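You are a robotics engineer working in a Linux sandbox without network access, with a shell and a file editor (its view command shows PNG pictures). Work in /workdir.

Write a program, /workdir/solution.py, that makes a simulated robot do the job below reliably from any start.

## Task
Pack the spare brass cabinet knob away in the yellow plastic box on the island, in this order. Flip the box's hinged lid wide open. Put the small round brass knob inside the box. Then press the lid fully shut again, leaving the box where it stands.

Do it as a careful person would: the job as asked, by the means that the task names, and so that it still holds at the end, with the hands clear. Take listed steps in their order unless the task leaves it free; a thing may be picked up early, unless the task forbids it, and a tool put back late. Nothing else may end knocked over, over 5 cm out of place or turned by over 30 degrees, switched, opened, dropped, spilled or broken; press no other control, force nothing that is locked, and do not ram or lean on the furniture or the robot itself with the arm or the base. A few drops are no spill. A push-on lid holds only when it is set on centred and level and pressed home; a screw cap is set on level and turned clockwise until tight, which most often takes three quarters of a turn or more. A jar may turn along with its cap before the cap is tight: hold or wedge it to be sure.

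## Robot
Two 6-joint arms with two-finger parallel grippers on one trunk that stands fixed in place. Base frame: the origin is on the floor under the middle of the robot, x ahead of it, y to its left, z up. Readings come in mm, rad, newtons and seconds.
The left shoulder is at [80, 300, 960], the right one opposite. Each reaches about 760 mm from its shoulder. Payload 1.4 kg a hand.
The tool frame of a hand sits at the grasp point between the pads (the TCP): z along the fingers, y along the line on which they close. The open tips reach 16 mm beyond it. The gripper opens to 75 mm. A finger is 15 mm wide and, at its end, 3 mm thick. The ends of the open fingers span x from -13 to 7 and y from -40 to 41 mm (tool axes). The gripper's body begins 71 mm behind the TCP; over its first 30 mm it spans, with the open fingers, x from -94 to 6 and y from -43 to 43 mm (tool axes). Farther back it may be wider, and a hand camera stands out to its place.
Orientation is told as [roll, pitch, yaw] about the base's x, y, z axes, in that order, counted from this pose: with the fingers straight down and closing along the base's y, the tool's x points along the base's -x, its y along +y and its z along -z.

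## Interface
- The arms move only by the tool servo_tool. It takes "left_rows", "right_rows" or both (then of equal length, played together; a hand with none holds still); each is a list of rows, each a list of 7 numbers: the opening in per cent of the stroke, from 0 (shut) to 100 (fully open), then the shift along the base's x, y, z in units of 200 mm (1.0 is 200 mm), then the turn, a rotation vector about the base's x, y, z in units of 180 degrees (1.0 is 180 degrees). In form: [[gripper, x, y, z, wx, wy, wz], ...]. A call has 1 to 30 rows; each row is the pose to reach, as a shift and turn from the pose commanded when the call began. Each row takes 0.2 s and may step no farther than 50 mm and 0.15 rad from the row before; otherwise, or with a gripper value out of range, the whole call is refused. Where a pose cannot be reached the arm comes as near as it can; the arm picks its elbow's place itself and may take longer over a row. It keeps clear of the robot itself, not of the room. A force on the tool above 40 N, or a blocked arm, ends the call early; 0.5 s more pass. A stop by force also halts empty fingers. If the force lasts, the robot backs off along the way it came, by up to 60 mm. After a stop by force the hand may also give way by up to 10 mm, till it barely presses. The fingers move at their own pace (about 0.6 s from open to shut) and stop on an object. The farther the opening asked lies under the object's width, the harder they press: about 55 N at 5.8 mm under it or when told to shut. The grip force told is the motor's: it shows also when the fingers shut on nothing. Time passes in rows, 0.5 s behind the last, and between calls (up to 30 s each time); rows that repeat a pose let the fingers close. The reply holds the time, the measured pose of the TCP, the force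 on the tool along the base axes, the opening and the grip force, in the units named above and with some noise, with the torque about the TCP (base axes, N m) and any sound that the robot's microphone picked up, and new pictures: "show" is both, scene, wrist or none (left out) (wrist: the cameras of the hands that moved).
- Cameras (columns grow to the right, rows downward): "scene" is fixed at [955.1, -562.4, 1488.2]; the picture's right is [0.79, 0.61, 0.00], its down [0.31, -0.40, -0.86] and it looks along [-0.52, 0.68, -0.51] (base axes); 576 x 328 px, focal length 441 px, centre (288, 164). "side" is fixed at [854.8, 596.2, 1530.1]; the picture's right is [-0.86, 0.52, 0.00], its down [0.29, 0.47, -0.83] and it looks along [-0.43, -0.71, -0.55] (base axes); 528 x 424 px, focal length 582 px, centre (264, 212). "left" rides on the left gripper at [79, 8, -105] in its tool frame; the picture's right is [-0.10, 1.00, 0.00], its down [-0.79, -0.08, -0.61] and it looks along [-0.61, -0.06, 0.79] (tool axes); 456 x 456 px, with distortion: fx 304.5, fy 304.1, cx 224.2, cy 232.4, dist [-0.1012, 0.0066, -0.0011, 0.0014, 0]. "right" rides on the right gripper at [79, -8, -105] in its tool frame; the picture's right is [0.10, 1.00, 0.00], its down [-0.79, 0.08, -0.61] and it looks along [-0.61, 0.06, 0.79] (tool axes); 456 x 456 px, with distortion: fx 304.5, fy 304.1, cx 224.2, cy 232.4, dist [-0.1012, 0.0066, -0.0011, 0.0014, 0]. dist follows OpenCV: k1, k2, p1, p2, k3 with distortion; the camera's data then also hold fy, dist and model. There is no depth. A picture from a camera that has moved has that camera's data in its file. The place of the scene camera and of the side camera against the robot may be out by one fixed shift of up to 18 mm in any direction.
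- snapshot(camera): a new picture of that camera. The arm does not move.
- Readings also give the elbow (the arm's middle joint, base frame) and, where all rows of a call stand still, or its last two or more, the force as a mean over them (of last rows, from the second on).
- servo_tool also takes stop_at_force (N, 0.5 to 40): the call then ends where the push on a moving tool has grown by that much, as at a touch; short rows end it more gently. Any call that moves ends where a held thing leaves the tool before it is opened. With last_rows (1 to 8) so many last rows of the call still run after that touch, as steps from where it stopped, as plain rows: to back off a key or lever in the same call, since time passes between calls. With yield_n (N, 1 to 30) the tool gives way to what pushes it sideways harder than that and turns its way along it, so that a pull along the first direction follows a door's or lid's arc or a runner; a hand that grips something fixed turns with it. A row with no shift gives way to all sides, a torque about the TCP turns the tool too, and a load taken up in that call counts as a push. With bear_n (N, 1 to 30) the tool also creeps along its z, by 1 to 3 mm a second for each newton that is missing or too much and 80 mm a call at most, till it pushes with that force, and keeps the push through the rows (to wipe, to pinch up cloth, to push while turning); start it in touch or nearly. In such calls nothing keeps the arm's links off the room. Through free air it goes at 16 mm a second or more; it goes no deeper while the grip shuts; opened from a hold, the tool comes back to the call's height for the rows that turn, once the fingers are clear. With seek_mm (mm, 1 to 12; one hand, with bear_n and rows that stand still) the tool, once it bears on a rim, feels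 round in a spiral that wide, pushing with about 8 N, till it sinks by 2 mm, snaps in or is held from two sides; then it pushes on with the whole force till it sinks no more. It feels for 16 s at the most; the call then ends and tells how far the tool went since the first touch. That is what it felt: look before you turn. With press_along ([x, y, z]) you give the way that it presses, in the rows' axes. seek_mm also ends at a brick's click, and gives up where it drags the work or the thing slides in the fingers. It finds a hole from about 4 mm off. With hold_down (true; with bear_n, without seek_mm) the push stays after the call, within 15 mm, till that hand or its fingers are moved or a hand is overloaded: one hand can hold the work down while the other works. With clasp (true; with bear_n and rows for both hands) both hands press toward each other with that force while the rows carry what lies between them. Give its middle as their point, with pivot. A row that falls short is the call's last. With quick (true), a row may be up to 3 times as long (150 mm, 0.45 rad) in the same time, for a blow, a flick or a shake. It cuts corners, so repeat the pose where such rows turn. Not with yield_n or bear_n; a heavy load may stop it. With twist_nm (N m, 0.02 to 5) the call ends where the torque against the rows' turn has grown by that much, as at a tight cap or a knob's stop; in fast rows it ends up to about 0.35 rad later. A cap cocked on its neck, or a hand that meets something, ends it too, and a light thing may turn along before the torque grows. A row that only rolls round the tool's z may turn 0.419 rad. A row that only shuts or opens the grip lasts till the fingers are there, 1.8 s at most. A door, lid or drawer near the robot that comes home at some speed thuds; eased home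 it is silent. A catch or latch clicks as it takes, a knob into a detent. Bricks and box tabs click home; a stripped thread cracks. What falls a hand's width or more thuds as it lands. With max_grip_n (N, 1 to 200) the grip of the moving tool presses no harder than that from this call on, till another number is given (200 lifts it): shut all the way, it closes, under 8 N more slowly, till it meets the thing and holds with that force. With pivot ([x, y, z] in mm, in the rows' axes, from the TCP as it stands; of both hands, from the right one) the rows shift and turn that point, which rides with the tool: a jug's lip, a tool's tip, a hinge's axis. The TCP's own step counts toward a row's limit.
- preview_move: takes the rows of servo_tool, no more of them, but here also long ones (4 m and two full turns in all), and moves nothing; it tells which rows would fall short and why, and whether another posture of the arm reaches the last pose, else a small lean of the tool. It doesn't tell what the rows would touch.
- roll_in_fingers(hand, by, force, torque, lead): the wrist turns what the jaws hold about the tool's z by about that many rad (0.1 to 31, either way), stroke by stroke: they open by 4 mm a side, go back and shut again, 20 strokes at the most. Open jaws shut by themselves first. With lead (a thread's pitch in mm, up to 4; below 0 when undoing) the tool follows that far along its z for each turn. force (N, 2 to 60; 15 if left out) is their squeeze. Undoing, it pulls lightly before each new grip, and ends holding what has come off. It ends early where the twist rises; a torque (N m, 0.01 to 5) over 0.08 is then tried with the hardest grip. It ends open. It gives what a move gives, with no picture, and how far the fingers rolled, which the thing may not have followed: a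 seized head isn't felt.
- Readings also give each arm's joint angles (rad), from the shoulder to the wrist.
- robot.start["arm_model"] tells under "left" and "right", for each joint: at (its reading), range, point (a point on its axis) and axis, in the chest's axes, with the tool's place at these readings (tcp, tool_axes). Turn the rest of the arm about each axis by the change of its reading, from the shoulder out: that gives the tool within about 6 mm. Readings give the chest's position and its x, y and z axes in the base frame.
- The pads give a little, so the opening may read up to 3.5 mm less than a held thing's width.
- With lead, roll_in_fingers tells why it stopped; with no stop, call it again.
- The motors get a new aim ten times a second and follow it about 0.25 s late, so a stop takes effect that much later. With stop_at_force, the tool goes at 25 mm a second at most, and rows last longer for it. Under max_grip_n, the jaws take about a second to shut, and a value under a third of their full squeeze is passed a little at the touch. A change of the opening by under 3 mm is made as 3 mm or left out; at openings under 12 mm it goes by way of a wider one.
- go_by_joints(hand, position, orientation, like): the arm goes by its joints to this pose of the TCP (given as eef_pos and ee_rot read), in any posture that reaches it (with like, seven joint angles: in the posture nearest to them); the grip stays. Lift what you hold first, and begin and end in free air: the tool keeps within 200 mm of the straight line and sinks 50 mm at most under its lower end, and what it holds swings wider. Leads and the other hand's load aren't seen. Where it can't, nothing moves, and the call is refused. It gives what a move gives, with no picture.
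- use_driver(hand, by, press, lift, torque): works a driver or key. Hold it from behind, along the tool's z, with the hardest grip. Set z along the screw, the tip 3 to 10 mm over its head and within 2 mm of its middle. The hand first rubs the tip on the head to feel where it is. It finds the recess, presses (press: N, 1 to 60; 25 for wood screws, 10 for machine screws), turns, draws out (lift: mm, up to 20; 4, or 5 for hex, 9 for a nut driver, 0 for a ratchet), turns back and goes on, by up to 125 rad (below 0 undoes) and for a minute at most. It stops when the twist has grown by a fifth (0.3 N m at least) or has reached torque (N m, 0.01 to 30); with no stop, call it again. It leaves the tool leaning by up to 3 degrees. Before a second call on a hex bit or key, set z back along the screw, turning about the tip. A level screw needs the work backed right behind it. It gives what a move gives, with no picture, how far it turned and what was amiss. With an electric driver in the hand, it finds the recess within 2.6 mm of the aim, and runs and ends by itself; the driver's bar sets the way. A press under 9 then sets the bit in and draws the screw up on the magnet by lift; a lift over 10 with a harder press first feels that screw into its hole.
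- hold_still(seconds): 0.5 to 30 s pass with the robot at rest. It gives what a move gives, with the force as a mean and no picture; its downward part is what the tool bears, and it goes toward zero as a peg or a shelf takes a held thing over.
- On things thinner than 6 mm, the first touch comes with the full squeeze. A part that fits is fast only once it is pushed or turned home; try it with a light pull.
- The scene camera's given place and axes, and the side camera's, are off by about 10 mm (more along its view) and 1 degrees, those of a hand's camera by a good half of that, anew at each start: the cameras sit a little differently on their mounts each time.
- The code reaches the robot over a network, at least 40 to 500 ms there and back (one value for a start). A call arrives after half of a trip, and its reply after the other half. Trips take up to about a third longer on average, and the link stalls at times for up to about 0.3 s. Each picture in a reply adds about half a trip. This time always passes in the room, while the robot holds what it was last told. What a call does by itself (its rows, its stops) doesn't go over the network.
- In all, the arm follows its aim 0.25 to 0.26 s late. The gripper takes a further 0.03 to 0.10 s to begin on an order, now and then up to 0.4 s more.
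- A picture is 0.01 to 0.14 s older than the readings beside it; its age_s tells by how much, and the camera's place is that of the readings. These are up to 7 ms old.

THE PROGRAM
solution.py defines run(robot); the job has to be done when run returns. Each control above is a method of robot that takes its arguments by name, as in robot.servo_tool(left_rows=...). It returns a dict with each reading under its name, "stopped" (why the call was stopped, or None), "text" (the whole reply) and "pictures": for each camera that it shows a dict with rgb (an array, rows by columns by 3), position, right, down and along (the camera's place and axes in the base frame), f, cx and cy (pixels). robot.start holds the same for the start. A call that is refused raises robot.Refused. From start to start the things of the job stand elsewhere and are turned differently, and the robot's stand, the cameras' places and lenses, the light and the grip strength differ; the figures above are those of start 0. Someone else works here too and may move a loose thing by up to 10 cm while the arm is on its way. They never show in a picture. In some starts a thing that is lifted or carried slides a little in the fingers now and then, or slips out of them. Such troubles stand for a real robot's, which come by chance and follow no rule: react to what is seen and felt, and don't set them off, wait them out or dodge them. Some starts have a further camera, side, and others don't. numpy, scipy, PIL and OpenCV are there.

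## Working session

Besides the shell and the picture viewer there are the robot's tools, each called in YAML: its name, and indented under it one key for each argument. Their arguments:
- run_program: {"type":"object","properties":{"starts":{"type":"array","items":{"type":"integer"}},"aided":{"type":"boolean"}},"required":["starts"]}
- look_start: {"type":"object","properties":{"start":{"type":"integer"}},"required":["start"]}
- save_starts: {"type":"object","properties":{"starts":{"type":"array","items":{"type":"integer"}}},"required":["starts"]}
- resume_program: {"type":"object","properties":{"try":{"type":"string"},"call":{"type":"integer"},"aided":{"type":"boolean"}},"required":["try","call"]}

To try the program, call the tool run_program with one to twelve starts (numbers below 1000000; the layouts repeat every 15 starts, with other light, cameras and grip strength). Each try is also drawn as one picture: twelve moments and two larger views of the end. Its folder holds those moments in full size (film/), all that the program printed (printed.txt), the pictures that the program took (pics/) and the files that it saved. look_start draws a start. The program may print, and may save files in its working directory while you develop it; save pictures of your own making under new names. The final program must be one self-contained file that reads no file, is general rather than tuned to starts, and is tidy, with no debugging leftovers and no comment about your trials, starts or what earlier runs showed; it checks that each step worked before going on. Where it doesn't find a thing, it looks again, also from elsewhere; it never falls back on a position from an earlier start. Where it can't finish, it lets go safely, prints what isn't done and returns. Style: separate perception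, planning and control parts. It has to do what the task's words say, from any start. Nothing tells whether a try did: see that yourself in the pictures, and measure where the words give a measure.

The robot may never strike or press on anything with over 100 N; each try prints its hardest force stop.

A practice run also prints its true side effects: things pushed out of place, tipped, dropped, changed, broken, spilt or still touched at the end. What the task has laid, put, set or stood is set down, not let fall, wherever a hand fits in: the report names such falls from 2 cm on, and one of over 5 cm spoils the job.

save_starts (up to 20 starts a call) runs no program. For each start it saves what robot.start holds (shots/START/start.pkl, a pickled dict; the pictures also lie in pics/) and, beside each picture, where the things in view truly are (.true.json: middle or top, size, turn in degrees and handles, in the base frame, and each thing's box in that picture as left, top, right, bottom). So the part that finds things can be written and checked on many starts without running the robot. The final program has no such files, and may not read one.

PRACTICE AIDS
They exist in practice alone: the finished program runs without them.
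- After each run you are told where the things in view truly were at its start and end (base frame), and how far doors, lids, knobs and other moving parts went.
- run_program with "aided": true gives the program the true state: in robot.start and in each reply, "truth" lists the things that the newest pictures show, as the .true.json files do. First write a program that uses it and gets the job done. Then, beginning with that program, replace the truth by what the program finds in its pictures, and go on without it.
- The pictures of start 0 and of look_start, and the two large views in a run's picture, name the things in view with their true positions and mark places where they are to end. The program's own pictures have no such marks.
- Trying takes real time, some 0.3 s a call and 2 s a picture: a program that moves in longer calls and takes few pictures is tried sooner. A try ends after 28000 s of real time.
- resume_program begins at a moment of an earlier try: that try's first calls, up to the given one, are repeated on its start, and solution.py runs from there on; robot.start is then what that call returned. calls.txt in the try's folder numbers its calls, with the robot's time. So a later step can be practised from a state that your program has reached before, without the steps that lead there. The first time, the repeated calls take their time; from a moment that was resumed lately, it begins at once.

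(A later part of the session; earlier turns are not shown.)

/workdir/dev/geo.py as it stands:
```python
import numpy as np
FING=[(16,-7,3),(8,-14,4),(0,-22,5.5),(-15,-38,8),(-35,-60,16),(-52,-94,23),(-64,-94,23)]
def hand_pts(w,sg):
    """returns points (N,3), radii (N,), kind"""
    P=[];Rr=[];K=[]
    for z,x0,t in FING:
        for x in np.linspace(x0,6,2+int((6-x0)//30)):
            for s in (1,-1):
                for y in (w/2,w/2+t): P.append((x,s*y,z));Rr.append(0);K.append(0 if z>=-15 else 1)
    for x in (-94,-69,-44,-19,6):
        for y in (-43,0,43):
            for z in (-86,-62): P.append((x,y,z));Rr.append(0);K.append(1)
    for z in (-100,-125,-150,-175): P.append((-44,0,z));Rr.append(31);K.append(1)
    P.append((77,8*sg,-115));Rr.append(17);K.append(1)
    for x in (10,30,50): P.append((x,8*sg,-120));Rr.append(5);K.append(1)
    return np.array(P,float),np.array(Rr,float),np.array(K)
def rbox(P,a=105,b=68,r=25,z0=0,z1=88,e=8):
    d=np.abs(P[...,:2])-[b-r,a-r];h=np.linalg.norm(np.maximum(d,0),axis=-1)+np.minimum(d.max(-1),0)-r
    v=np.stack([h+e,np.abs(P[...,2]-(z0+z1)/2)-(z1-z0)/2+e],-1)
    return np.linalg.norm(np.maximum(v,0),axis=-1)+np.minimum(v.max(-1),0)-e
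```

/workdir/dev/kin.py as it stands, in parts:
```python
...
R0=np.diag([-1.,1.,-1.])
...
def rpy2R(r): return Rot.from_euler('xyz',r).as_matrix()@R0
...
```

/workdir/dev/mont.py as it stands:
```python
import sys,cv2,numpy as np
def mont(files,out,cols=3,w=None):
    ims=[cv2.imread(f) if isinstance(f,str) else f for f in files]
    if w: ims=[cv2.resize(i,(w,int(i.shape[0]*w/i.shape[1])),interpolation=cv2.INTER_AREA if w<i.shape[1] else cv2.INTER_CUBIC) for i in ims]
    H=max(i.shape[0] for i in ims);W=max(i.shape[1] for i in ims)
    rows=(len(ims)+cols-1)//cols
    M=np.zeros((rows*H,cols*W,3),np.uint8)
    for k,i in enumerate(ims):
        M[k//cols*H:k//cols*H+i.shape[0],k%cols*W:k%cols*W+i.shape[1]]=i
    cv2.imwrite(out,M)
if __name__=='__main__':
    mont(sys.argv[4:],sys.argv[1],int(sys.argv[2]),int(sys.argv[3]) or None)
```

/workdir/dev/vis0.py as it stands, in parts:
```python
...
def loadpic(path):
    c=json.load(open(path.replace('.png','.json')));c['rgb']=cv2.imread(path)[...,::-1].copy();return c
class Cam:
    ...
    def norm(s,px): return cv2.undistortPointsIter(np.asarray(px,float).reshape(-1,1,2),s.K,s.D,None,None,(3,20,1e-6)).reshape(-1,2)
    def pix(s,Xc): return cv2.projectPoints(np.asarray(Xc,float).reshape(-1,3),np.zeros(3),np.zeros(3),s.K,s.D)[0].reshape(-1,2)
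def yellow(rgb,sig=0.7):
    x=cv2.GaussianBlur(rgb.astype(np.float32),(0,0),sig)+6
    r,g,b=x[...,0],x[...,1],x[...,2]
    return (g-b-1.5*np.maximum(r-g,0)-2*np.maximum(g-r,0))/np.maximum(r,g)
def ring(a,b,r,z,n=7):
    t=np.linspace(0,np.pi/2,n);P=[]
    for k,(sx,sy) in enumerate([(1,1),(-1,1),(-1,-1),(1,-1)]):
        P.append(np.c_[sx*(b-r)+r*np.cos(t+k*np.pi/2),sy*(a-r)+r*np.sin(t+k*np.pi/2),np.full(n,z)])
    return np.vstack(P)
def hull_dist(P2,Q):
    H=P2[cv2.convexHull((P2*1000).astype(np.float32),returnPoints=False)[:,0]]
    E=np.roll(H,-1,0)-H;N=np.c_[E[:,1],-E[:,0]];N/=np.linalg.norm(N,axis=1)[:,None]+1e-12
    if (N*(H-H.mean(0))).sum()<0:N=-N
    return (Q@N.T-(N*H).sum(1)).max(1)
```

View /workdir/dev/m.png

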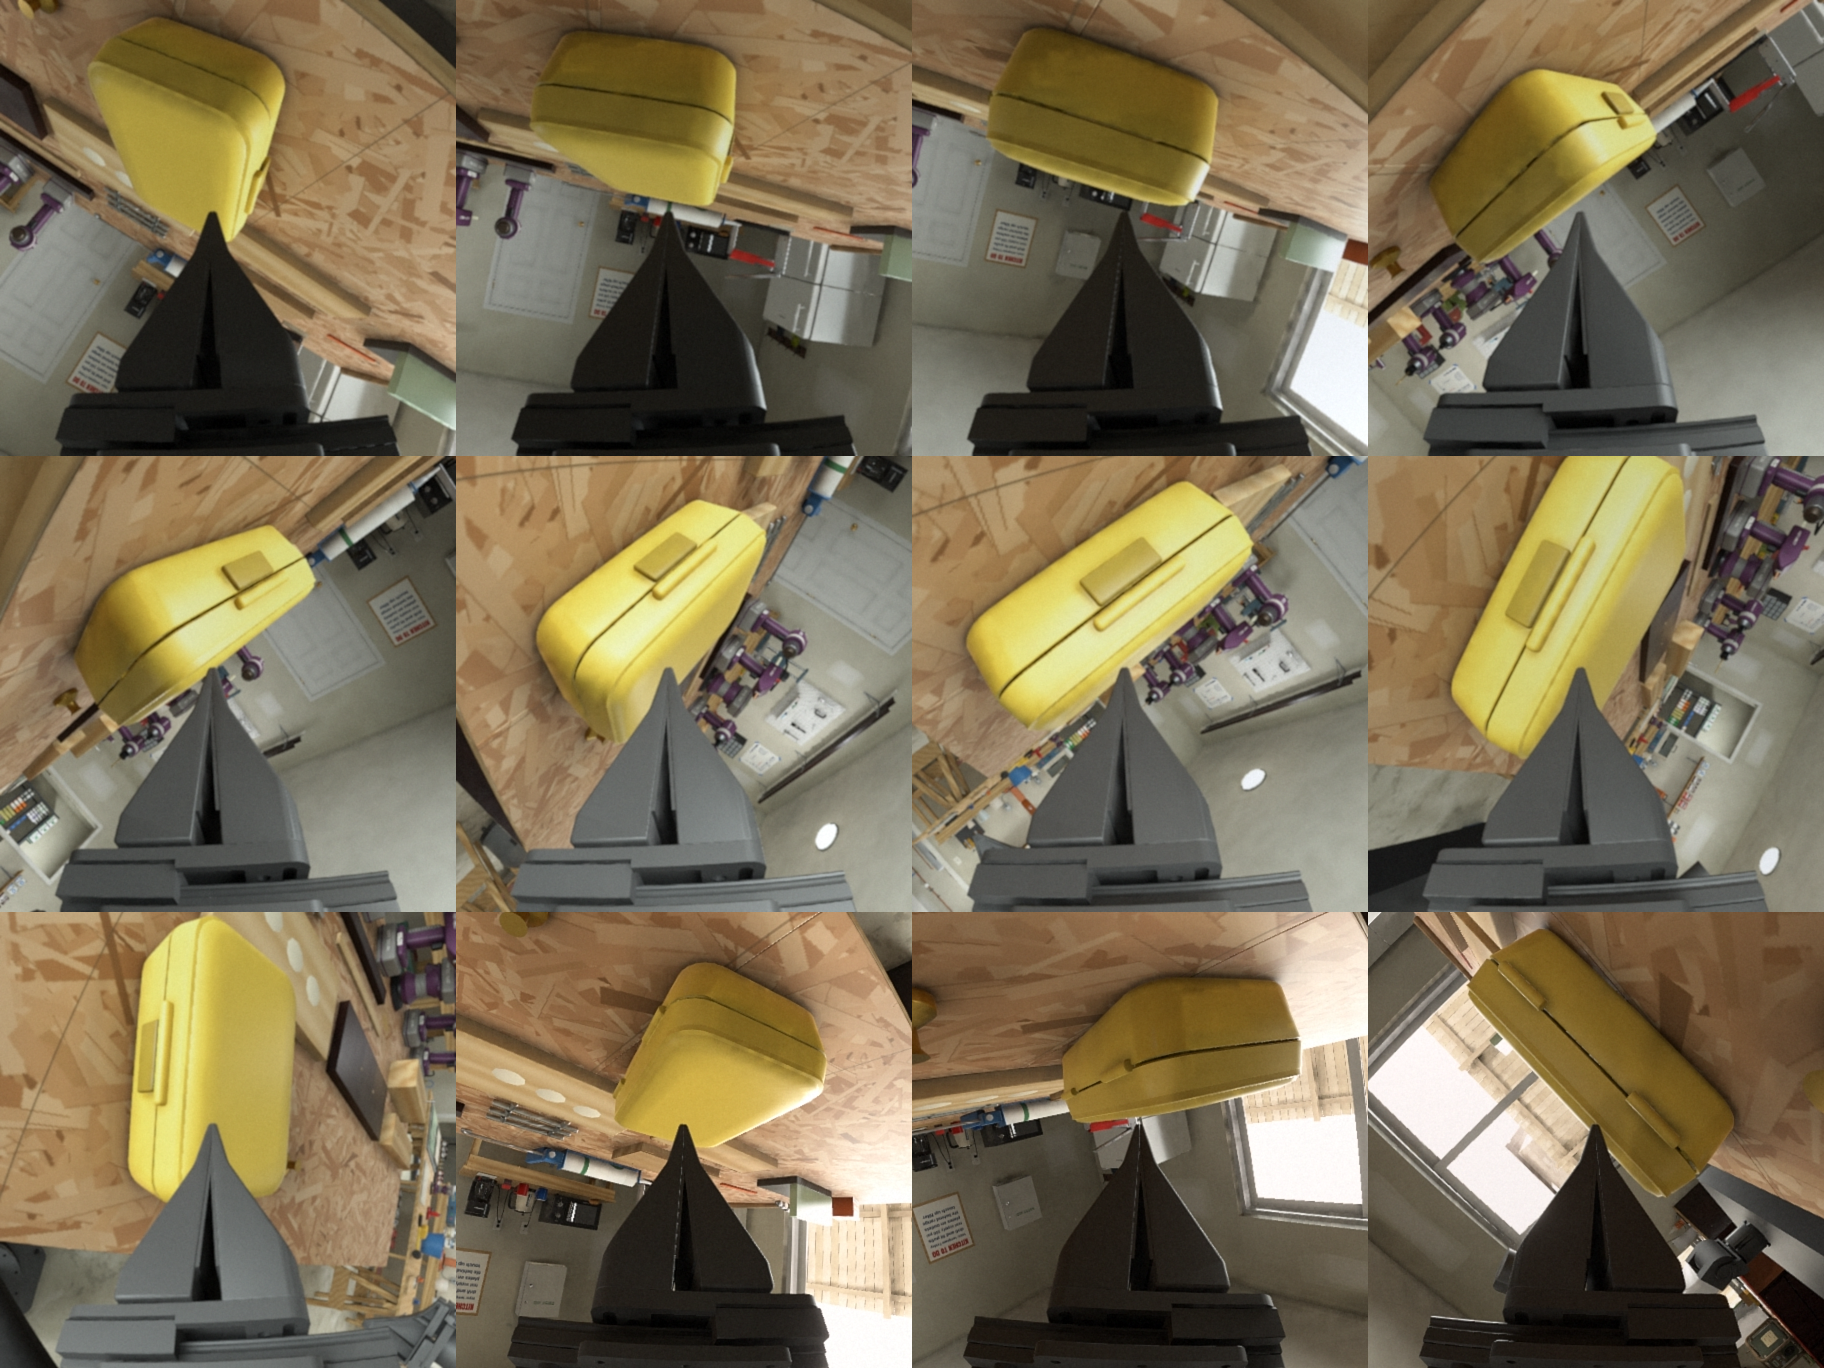

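```bash
cd /workdir; cat > dev/fit2.py <<'EOF'
import sys;sys.path.insert(0,'dev')
from vis0 import *
from mont import mont
np.set_printoptions(suppress=True,precision=2,linewidth=200)
def ringp(a,b,r,z,n=9): return ring(a,b,r,z,n)
# w: b,R, base insets(z=0,2,6,25), lid insets (z 66,72,77,81,85,88,90 scaled), top, rshrink
ZB=[0,2,6,25];ZL=np.array([64,70,75,80,84,87,89,90.])
def shape(w):
    b,R=w[0],w[1];zl=64+(ZL-64)*(w[14]-64)/26
    L=list(zip(w[2:6],ZB))+[(0,43),(0,44.5)]+list(zip(w[6:14],zl))
    return np.vstack([ringp(105-i,b-i,max(R-i*w[15],2),z) for i,z in L])
def seam(w):
    P=ring(105,w[0],w[1],w[16],13);P=np.vstack([P,P[:1]]);s=np.r_[0,np.cumsum(np.linalg.norm(np.diff(P,axis=0),axis=1))]
    t=np.linspace(0,s[-1],161)[:-1];Q=np.c_[[np.interp(t,s,P[:,i]) for i in range(3)]].T
    T=np.roll(Q,-1,0)-np.roll(Q,1,0);T/=np.linalg.norm(T,axis=1)[:,None]
    return Q,T,np.c_[T[:,1],-T[:,0],0*T[:,0]]
def prep(cam):
    cam.y=yellow(cam.rgb,0.6);cam.x=cv2.GaussianBlur(cam.rgb.astype(np.float32),(0,0),0.6)
    cam.l=np.log(cam.x[...,:2].mean(-1)+8)
def lines(cam,p,N,rng,img):
    s=np.arange(-rng-4,rng+4.01,.5);G=p[:,None]+N[:,None]*s[None,:,None]
    return s,map_coordinates(img,[G[...,1],G[...,0]],order=1,mode='constant',cval=np.nan)
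def measure(v,w,rng):
    cam=v['cam'];X=shape(w)@v['R'].T+v['t'];X=X[X[:,2]>15];U=X[:,:2]/X[:,2:]
    H=U[cv2.convexHull((U*1000).astype(np.float32),returnPoints=False)[:,0]];H=np.vstack([H,H[:1]])
    s=np.r_[0,np.cumsum(np.linalg.norm(np.diff(H,axis=0),axis=1))];t=np.arange(0,s[-1],4/cam.f)
    Q=np.c_[np.interp(t,s,H[:,0]),np.interp(t,s,H[:,1])];p=cam.pix(np.c_[Q,np.ones(len(Q))])
    T=np.roll(p,-1,0)-np.roll(p,1,0);N=np.c_[T[:,1],-T[:,0]];N/=np.linalg.norm(N,axis=1)[:,None]
    if (N*(p-p.mean(0))).sum()<0:N=-N
    ok=np.abs(Q).max(1)<1.0;p,N=p[ok],N[ok]
    s,Y=lines(cam,p,N,rng,cam.y);B=np.clip((Y-0.05)/0.25,0,1)
    k=np.r_[np.ones(8),0,-np.ones(8)]/8
    S=np.array([np.correlate(np.nan_to_num(b,nan=0.5),k,'valid') for b in B]);i=S.argmax(1);good=S.max(1)>0.55
    out=[]
    C=np.stack([lines(cam,p,N,rng,cam.x[...,c])[1] for c in range(3)],-1)
    for j in np.where(good)[0]:
        c=C[j,i[j]:i[j]+17]
        if np.isnan(c).any(): continue
        fi,bg=c[1:4].mean(0),c[-4:-1].mean(0)
        e=p[j]+N[j]*s[i[j]+8]
        if bg.max()-bg.min()<0.22*bg.max()+4 and v['hand'] and e[1]>195 and abs(e[0]-220)<35+0.6*(e[1]-195): continue
        d=fi-bg;al=np.clip((c[2:-2]-bg)@d/(d@d),0,1);out.append(e+N[j]*(al.sum()*0.5-3.25))
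    v['px']=np.array(out);v['Q']=cam.norm(v['px'])
    P,T,Nn=seam(w);X=P@v['R'].T+v['t'];vis=-((Nn@v['R'].T)*X).sum(1)/np.linalg.norm(X,axis=1)>0.25
    vis&=(X[:,2]>15)&(np.abs(X[:,:2]).max(1)<X[:,2])&~((P[:,0]>0)&(np.abs(P[:,1])<48))&~((P[:,0]<0)&(np.abs(np.abs(P[:,1])-52)<30))
    idx=np.where(vis)[0];v['si']=idx[:0];v['sq']=np.zeros((0,2));v['spx']=v['sq']
    if len(idx):
        p=cam.pix(X[idx]);Tt=cam.pix(X[idx]+T[idx]@v['R'].T)-p;N=np.c_[Tt[:,1],-Tt[:,0]];N/=np.linalg.norm(N,axis=1)[:,None]
        s,L=lines(cam,p,N,rng,cam.l);_,Y=lines(cam,p,N,rng,cam.y)
        S=np.minimum(L[:,2:-14],L[:,14:-2])-L[:,8:-8];S=np.nan_to_num(S,nan=-1)*(np.minimum(Y[:,:-16],Y[:,16:])>0.2)
        i=np.clip(S.argmax(1),1,S.shape[1]-2);r=np.arange(len(i));g=S[r,i]>0.06
        a,b,c=L[r,i+7],L[r,i+8],L[r,i+9];d=np.clip(0.5*(a-c)/np.maximum(a+c-2*b,1e-6),-1,1)
        e=p+N*(s[i+8]+0.5*d)[:,None];g&=np.isfinite(e).all(1)
        if g.any(): v['si']=idx[g];v['spx']=e[g];v['sq']=cam.norm(e[g])
def vres(v,w,x,P=None,Sm=None):
    P=shape(w) if P is None else P;Sm=seam(w) if Sm is None else Sm
    R=v['R']@Rot.from_rotvec(x[:3]/100).as_matrix();t=v['t']+x[3:]
    X=P@R.T+t;X=X[X[:,2]>15];o=[hull_dist(X[:,:2]/X[:,2:],v['Q'])*v['cam'].f]
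    A=Sm[0][v['si']]@R.T+t;Nn=np.cross(A,Sm[1][v['si']]@R.T);Nn/=np.linalg.norm(Nn[:,:2],axis=1)[:,None]
    o.append(1.5*((Nn[:,:2]*v['sq']).sum(1)+Nn[:,2])*v['cam'].f)
    o.append(0.5*Rot.from_matrix(v['R0'].T@R).as_rotvec()/0.05);o.append(0.5*(t-v['t0'])/20)
    return np.concatenate(o)
def upd(v,x): v['R']=v['R']@Rot.from_rotvec(x[:3]/100).as_matrix();v['t']=v['t']+x[3:]
views=[]
def add(path,c,yaw):
    cam=Cam(loadpic(path));prep(cam);Rb=Rot.from_euler('z',yaw-90,degrees=True).as_matrix()
    R=cam.R.T@Rb;t=cam.R.T@(np.array([c[0],c[1],890])-cam.p)
    views.append(dict(cam=cam,R=R,t=t,R0=R,t0=t,hand=True,path=path))
if __name__=='__main__':
    for i in range(2,10): add(f'runs/003_start13/pics/00{i}_left.png',[591,82],-117)
    for f in sorted(glob.glob('runs/010_start6/pics/*.png'))[4:]: add(f,[515,65],-163)
    w=np.array([67,26,10,7,5,2,2,4,6,9,14,20,27,35,89,0.7,43.5]);w0=w.copy()
    for v in views:
        for rng in (40,20,8):
            measure(v,w,rng);P=shape(w);Sm=seam(w)
            upd(v,least_squares(lambda x:vres(v,w,x,P,Sm),np.zeros(6),loss='soft_l1',f_scale=rng/10).x)
    from scipy.sparse import lil_matrix
    for rng,sc in ((8,1.5),(5,0.7),(4,0.5)):
        for v in views: measure(v,w,rng)
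        n=len(w)
        def res(x):
            P=shape(x[:n]);Sm=seam(x[:n])
            return np.concatenate([(x[:n]-w0)*0.1]+[vres(v,x[:n],x[n+6*k:n+6+6*k],P,Sm) for k,v in enumerate(views)])
        x=np.r_[w,np.zeros(6*len(views))];m=[len(vres(v,w,np.zeros(6))) for v in views]
        S=lil_matrix((n+sum(m),len(x)),dtype=int);S[:,:n]=1;o=n
        for k,mm in enumerate(m): S[o:o+mm,n+6*k:n+6+6*k]=1;o+=mm
        from scipy.optimize._numdiff import approx_derivative
        r=least_squares(res,x,jac=lambda x:approx_derivative(res,x,method='2-point',abs_step=0.02,sparsity=S).toarray(),loss='cauchy',f_scale=sc,max_nfev=25)
        w=r.x[:n]
        for k,v in enumerate(views): upd(v,r.x[n+6*k:n+6+6*k])
        print(w,np.median(np.abs(r.fun)))
    for v in views:
        print(v['path'][-14:],len(v['Q']),len(v['si']),np.median(np.abs(vres(v,w,np.zeros(6)))).round(2),np.degrees(Rot.from_matrix(v['R']@v['R0'].T).as_rotvec()),v['t']-v['t0'])
    pickle.dump((w,views),open('dev/views.pkl','wb'))
EOF
time python3 dev/fit2.py
```

```text
Traceback (most recent call last):
  File "/workdir/dev/fit2.py", line 75, in <module>
    measure(v,w,rng);P=shape(w);Sm=seam(w)
    ~~~~~~~^^^^^^^^^
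  File "/workdir/dev/fit2.py", line 43, in measure
    v['px']=np.array(out);v['Q']=cam.norm(v['px'])
                                 ~~~~~~~~^^^^^^^^^
  File "/workdir/dev/vis0.py", line 12, in norm
    def norm(s,px): return cv2.undistortPointsIter(np.asarray(px,float).reshape(-1,1,2),s.K,s.D,None,None,(3,20,1e-6)).reshape(-1,2)
                           ~~~~~~~~~~~~~~~~~~~~~~~^^^^^^^^^^^^^^^^^^^^^^^^^^^^^^^^^^^^^^^^^^^^^^^^^^^^^^^^^^^^^^^^^^^^
cv2.error: OpenCV(4.12.0) /io/opencv/modules/calib3d/src/undistort.dispatch.cpp:347: error: (-215:Assertion failed) CV_IS_MAT(_src) && CV_IS_MAT(_dst) && (_src->rows == 1 || _src->cols == 1) && (_dst->rows == 1 || _dst->cols == 1) && _src->cols + _src->rows - 1 == _dst->rows + _dst->cols - 1 && (CV_MAT_TYPE(_src->type) == CV_32FC2 || CV_MAT_TYPE(_src->type) == CV_64FC2) && (CV_MAT_TYPE(_dst->type) == CV_32FC2 || CV_MAT_TYPE(_dst->type) == CV_64FC2) in function 'cvUndistortPointsInternal'


real	0m2.700s
user	0m2.690s
sys	0m0.140s
```

```bash
cd /workdir; python3 - <<'EOF'
import re
s=open('dev/fit2.py').read()
s=s.replace("v['px']=np.array(out);v['Q']=cam.norm(v['px'])","v['px']=np.array(out);v['Q']=cam.norm(v['px']) if out else np.zeros((0,2))")
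s=s.replace("    from scipy.sparse","    print([(v['path'][-14:],len(v['Q'])) for v in views if len(v['Q'])<40]);views=[v for v in views if len(v['Q'])>=40]\n    from scipy.sparse")
open('dev/fit2.py','w').write(s)
EOF
time python3 dev/fit2.py
```

```text
[('s/004_left.png', 17), ('s/005_left.png', 28), ('s/006_left.png', 20), ('s/007_left.png', 7), ('s/008_left.png', 37), ('s/006_left.png', 32), ('/019_right.png', 36), ('/020_right.png', 5), ('/021_right.png', 0), ('/023_right.png', 8), ('/024_right.png', 1), ('/025_right.png', 0)]
[69.25 24.36 10.87  6.71  5.11  2.65  2.18  2.26  3.3   5.64 15.59 14.36 28.53 34.26 77.2   0.15 44.85] 0.19987147405935735
[69.15 24.6  11.01  6.81  5.24  2.56  2.12  2.35  3.41  5.7  15.12 13.38 27.7  37.16 76.49  0.15 44.74] 0.18170779292376332
[69.08 24.69 10.88  6.81  5.25  2.55  2.01  2.35  3.36  5.63 13.9  13.21 26.69 36.84 76.37  0.15 44.74] 0.17170256165384495
s/002_left.png 58 20 0.15 [ 0.29 -1.57  1.43] [ 2.21  1.15 -0.68]
s/003_left.png 50 18 0.16 [0.67 0.11 1.74] [ 3.31  0.7  -1.1 ]
s/009_left.png 56 1 0.15 [ 0.37 -1.11  1.2 ] [ 5.45 -4.54 -5.05]
s/003_left.png 124 29 0.22 [-0.65 -1.54 -1.88] [-16.51  10.38  -5.62]
s/005_left.png 77 30 0.19 [-0.4  -0.62 -2.06] [-13.81   9.12  -6.23]
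s/007_left.png 79 39 0.19 [-0.72 -0.5  -2.33] [-12.18  12.2   -5.21]
s/008_left.png 97 38 0.11 [-1.89  0.34 -1.51] [-6.32 15.3  -0.55]
s/010_left.png 119 25 0.12 [-1.61  0.52 -0.94] [-2.74 13.57 -1.67]
s/011_left.png 157 25 0.14 [-2.21  0.17  0.01] [-2.45 14.83 -1.04]
s/012_left.png 152 20 0.13 [-1.29  0.48  0.57] [ 1.01 11.92 -4.32]
s/013_left.png 174 20 0.16 [-1.22  0.75  0.2 ] [ 2.63 11.04 -5.98]
s/015_left.png 153 19 0.43 [ -1.14 -12.39   1.98] [ -2.51   9.57 -20.21]
s/016_left.png 147 0 0.25 [-2.17  0.46 -1.01] [-3.27 13.22 -4.2 ]
/027_right.png 43 0 0.23 [-5.09  0.4   5.75] [-13.23  22.48  -4.43]
real	0m7.639s
user	0m11.415s
sys	0m0.200s
```

```bash
cd /workdir; cat > dev/t1.py <<'EOF'
import sys;sys.path.insert(0,'dev')
from fit2 import *
w,views=pickle.load(open('dev/views.pkl','rb'));ims=[]
for k in (1,3,4,6,8,10):
    v=views[k];im=cv2.resize(v['cam'].rgb[...,::-1],None,fx=1.5,fy=1.5,interpolation=cv2.INTER_CUBIC)
    for p in v['cam'].pix(shape(w)@v['R'].T+v['t']):
        if np.abs(p).max()<1000: cv2.circle(im,tuple((p*1.5+.25).round().astype(int)),1,(0,0,255),-1)
    for p in np.vstack([v['px'],v['spx']]): cv2.circle(im,tuple((p*1.5+.25).round().astype(int)),1,(255,0,0),-1)
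    ims.append(im[:480])
for f in ('003_start13/pics/005_left','010_start6/pics/006_left','010_start6/pics/021_right'):
    y=yellow(loadpic(f'runs/{f}.png')['rgb']);ims.append(cv2.resize(cv2.applyColorMap(np.clip((y+0.2)*255,0,255).astype(np.uint8),cv2.COLORMAP_JET),None,fx=1.5,fy=1.5)[:480])
mont(ims,'dev/m.png',3)
EOF
python3 dev/t1.py
```

```text
(no output)
```

View /workdir/dev/m.png

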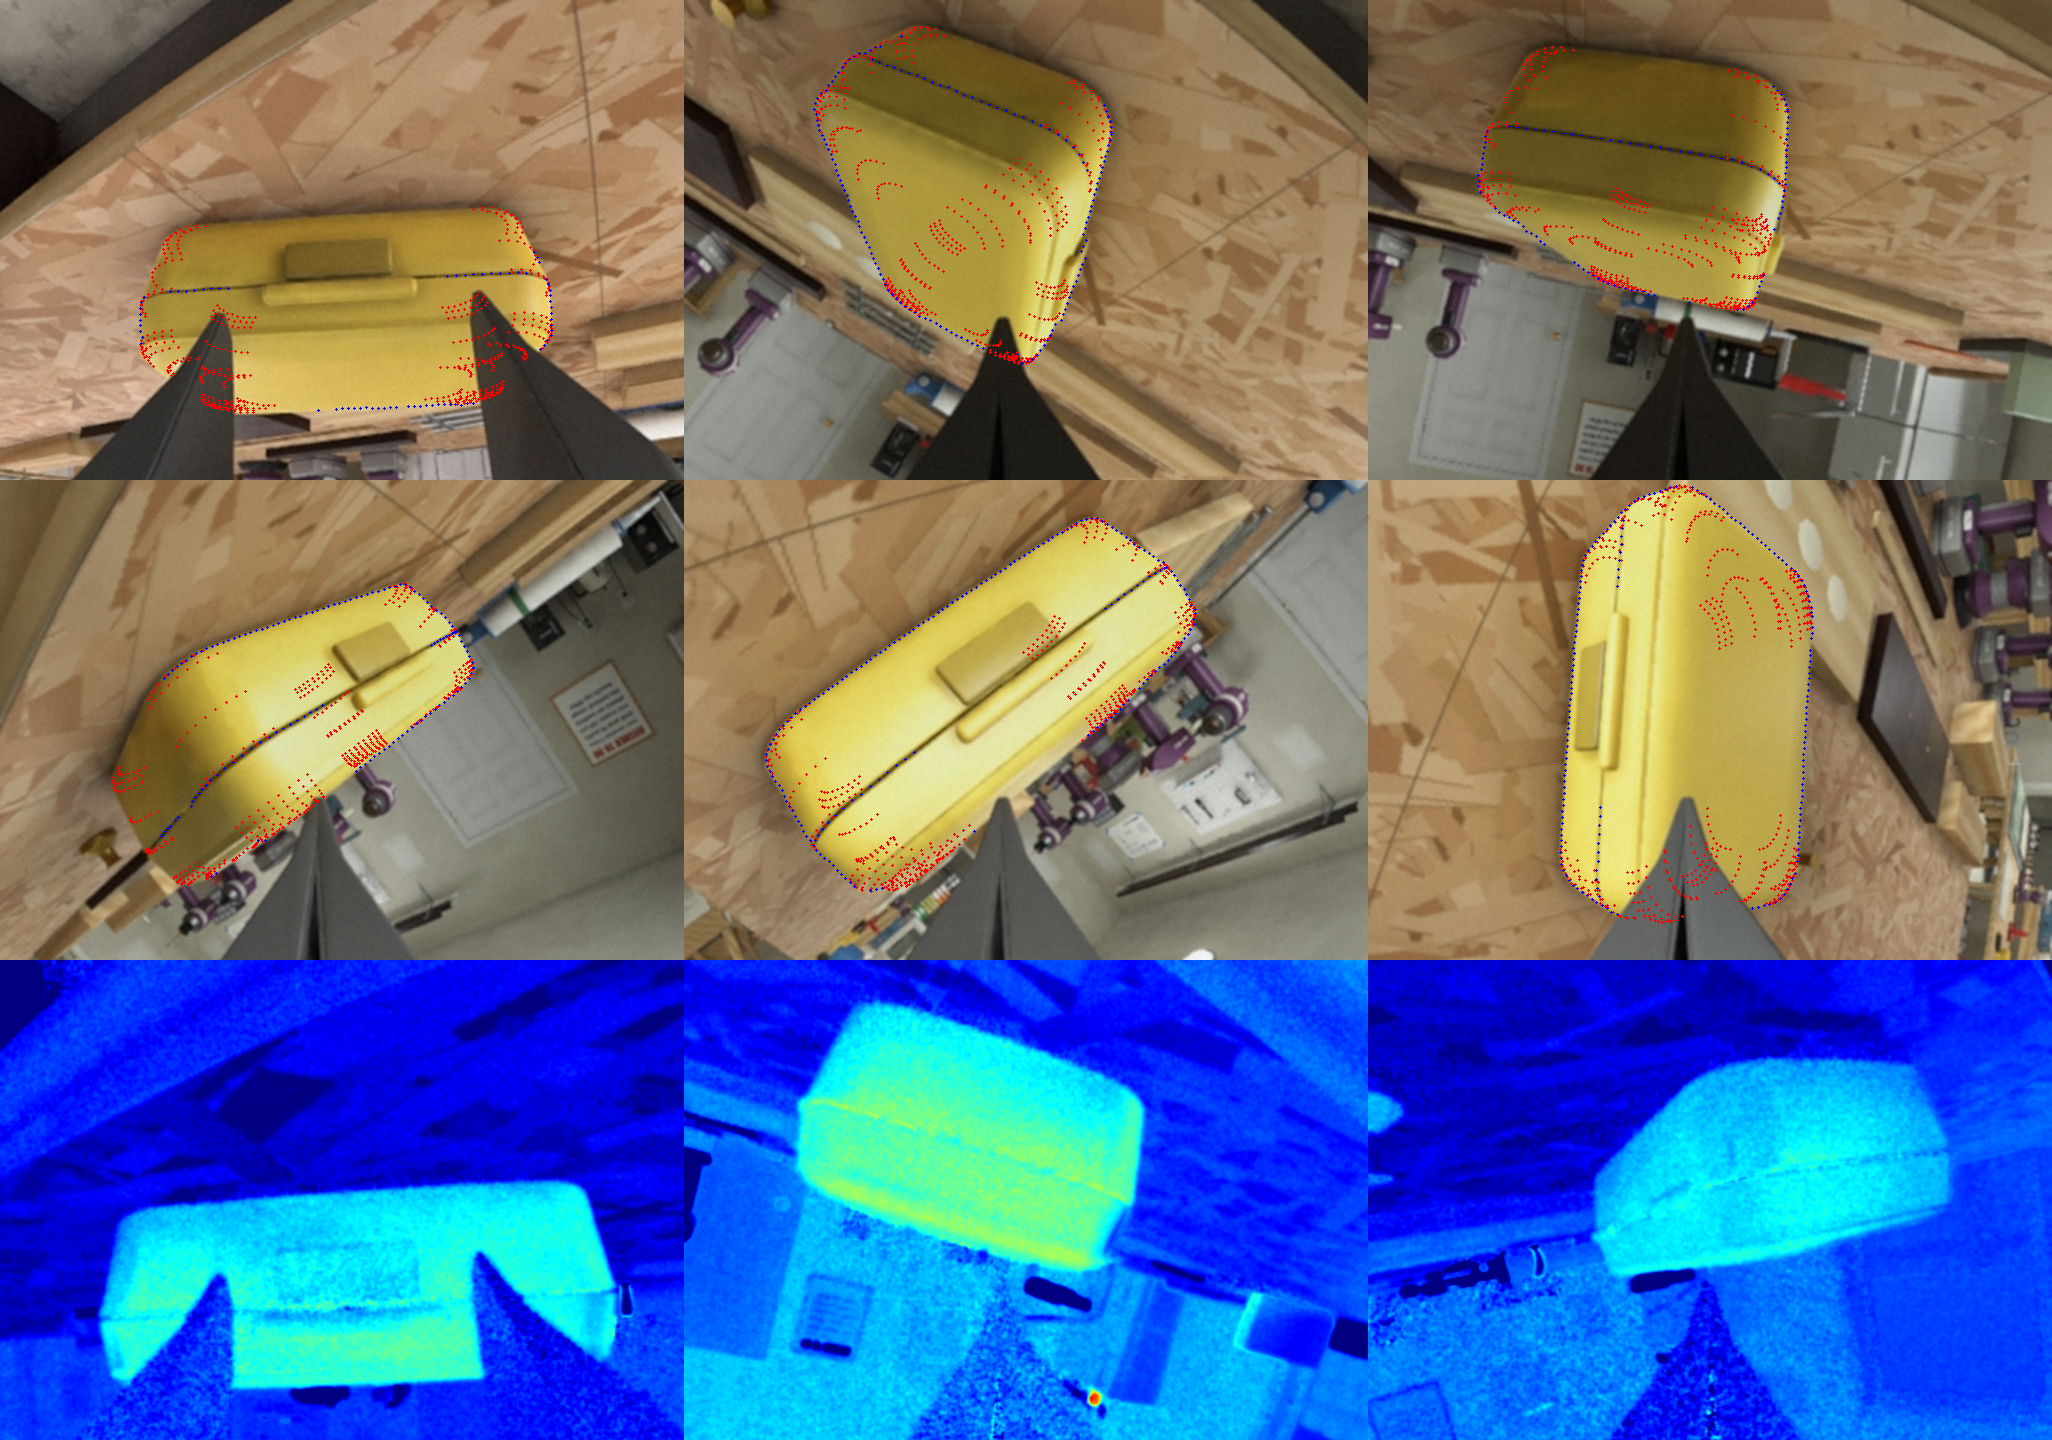

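```bash
cd /workdir; cat > dev/t2.py <<'EOF'
import sys;sys.path.insert(0,'dev')
from vis0 import *
from geo import *
from mont import mont
ims=[]
for f in ['runs/003_start13/pics/002_left.png','shots/3/pics/000_left.png','shots/4/pics/000_right.png']:
    c=loadpic(f);cam=Cam(c);sg=1 if 'left' in f else -1
    Rt=np.array([[-0.10*sg,1,0],[-0.79,-0.08*sg,-0.61],[-0.61,-0.06*sg,0.79]]).T;Rt=Rot.from_matrix(Rt).as_matrix();pt=np.array([79,8*sg,-105])
    im=cv2.resize((255*(cam.rgb[...,::-1]/255)**0.7).astype(np.uint8),None,fx=3,fy=3,interpolation=cv2.INTER_CUBIC)
    P,_,_=hand_pts(75,sg);P=P[P[:,2]>-60]
    for p in cam.pix((P-pt)@Rt): cv2.circle(im,tuple((p*3+1).round().astype(int)),2,(0,0,255),-1)
    ims.append(im[540:1050])
mont(ims,'dev/m.png',1)
import pickle
for s in (0,1,2):
  d=pickle.load(open(f'shots/{s}/start.pkl','rb'))
  from kin import *
  for h in ('left','right'):
    c=d['pictures'][h];R=rpy2R(d[h+'_ee_rot']);print(h,(R.T@(np.array(c['position'])-d[h+'_eef_pos'])).round(1),(np.array([c['right'],c['down'],c['along']])@R).round(3).tolist())
EOF
python3 dev/t2.py
```

```text
left [  79.8    8.  -104.8] [[-0.097, 0.995, 0.001], [-0.786, -0.076, -0.613], [-0.61, -0.06, 0.79]]
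right [  78.9   -8.3 -105.2] [[0.097, 0.995, 0.001], [-0.787, 0.077, -0.612], [-0.609, 0.059, 0.791]]
left [  78.8    7.9 -104.6] [[-0.098, 0.995, -0.001], [-0.788, -0.078, -0.611], [-0.608, -0.059, 0.792]]
right [  79.5   -7.  -105. ] [[0.097, 0.995, -0.001], [-0.788, 0.076, -0.611], [-0.608, 0.06, 0.792]]
left [  78.9    7.6 -104.7] [[-0.1, 0.995, 0.001], [-0.786, -0.078, -0.613], [-0.61, -0.062, 0.79]]
right [  79.3   -6.9 -105.3] [[0.094, 0.996, 0.001], [-0.787, 0.075, -0.612], [-0.609, 0.057, 0.791]]
```

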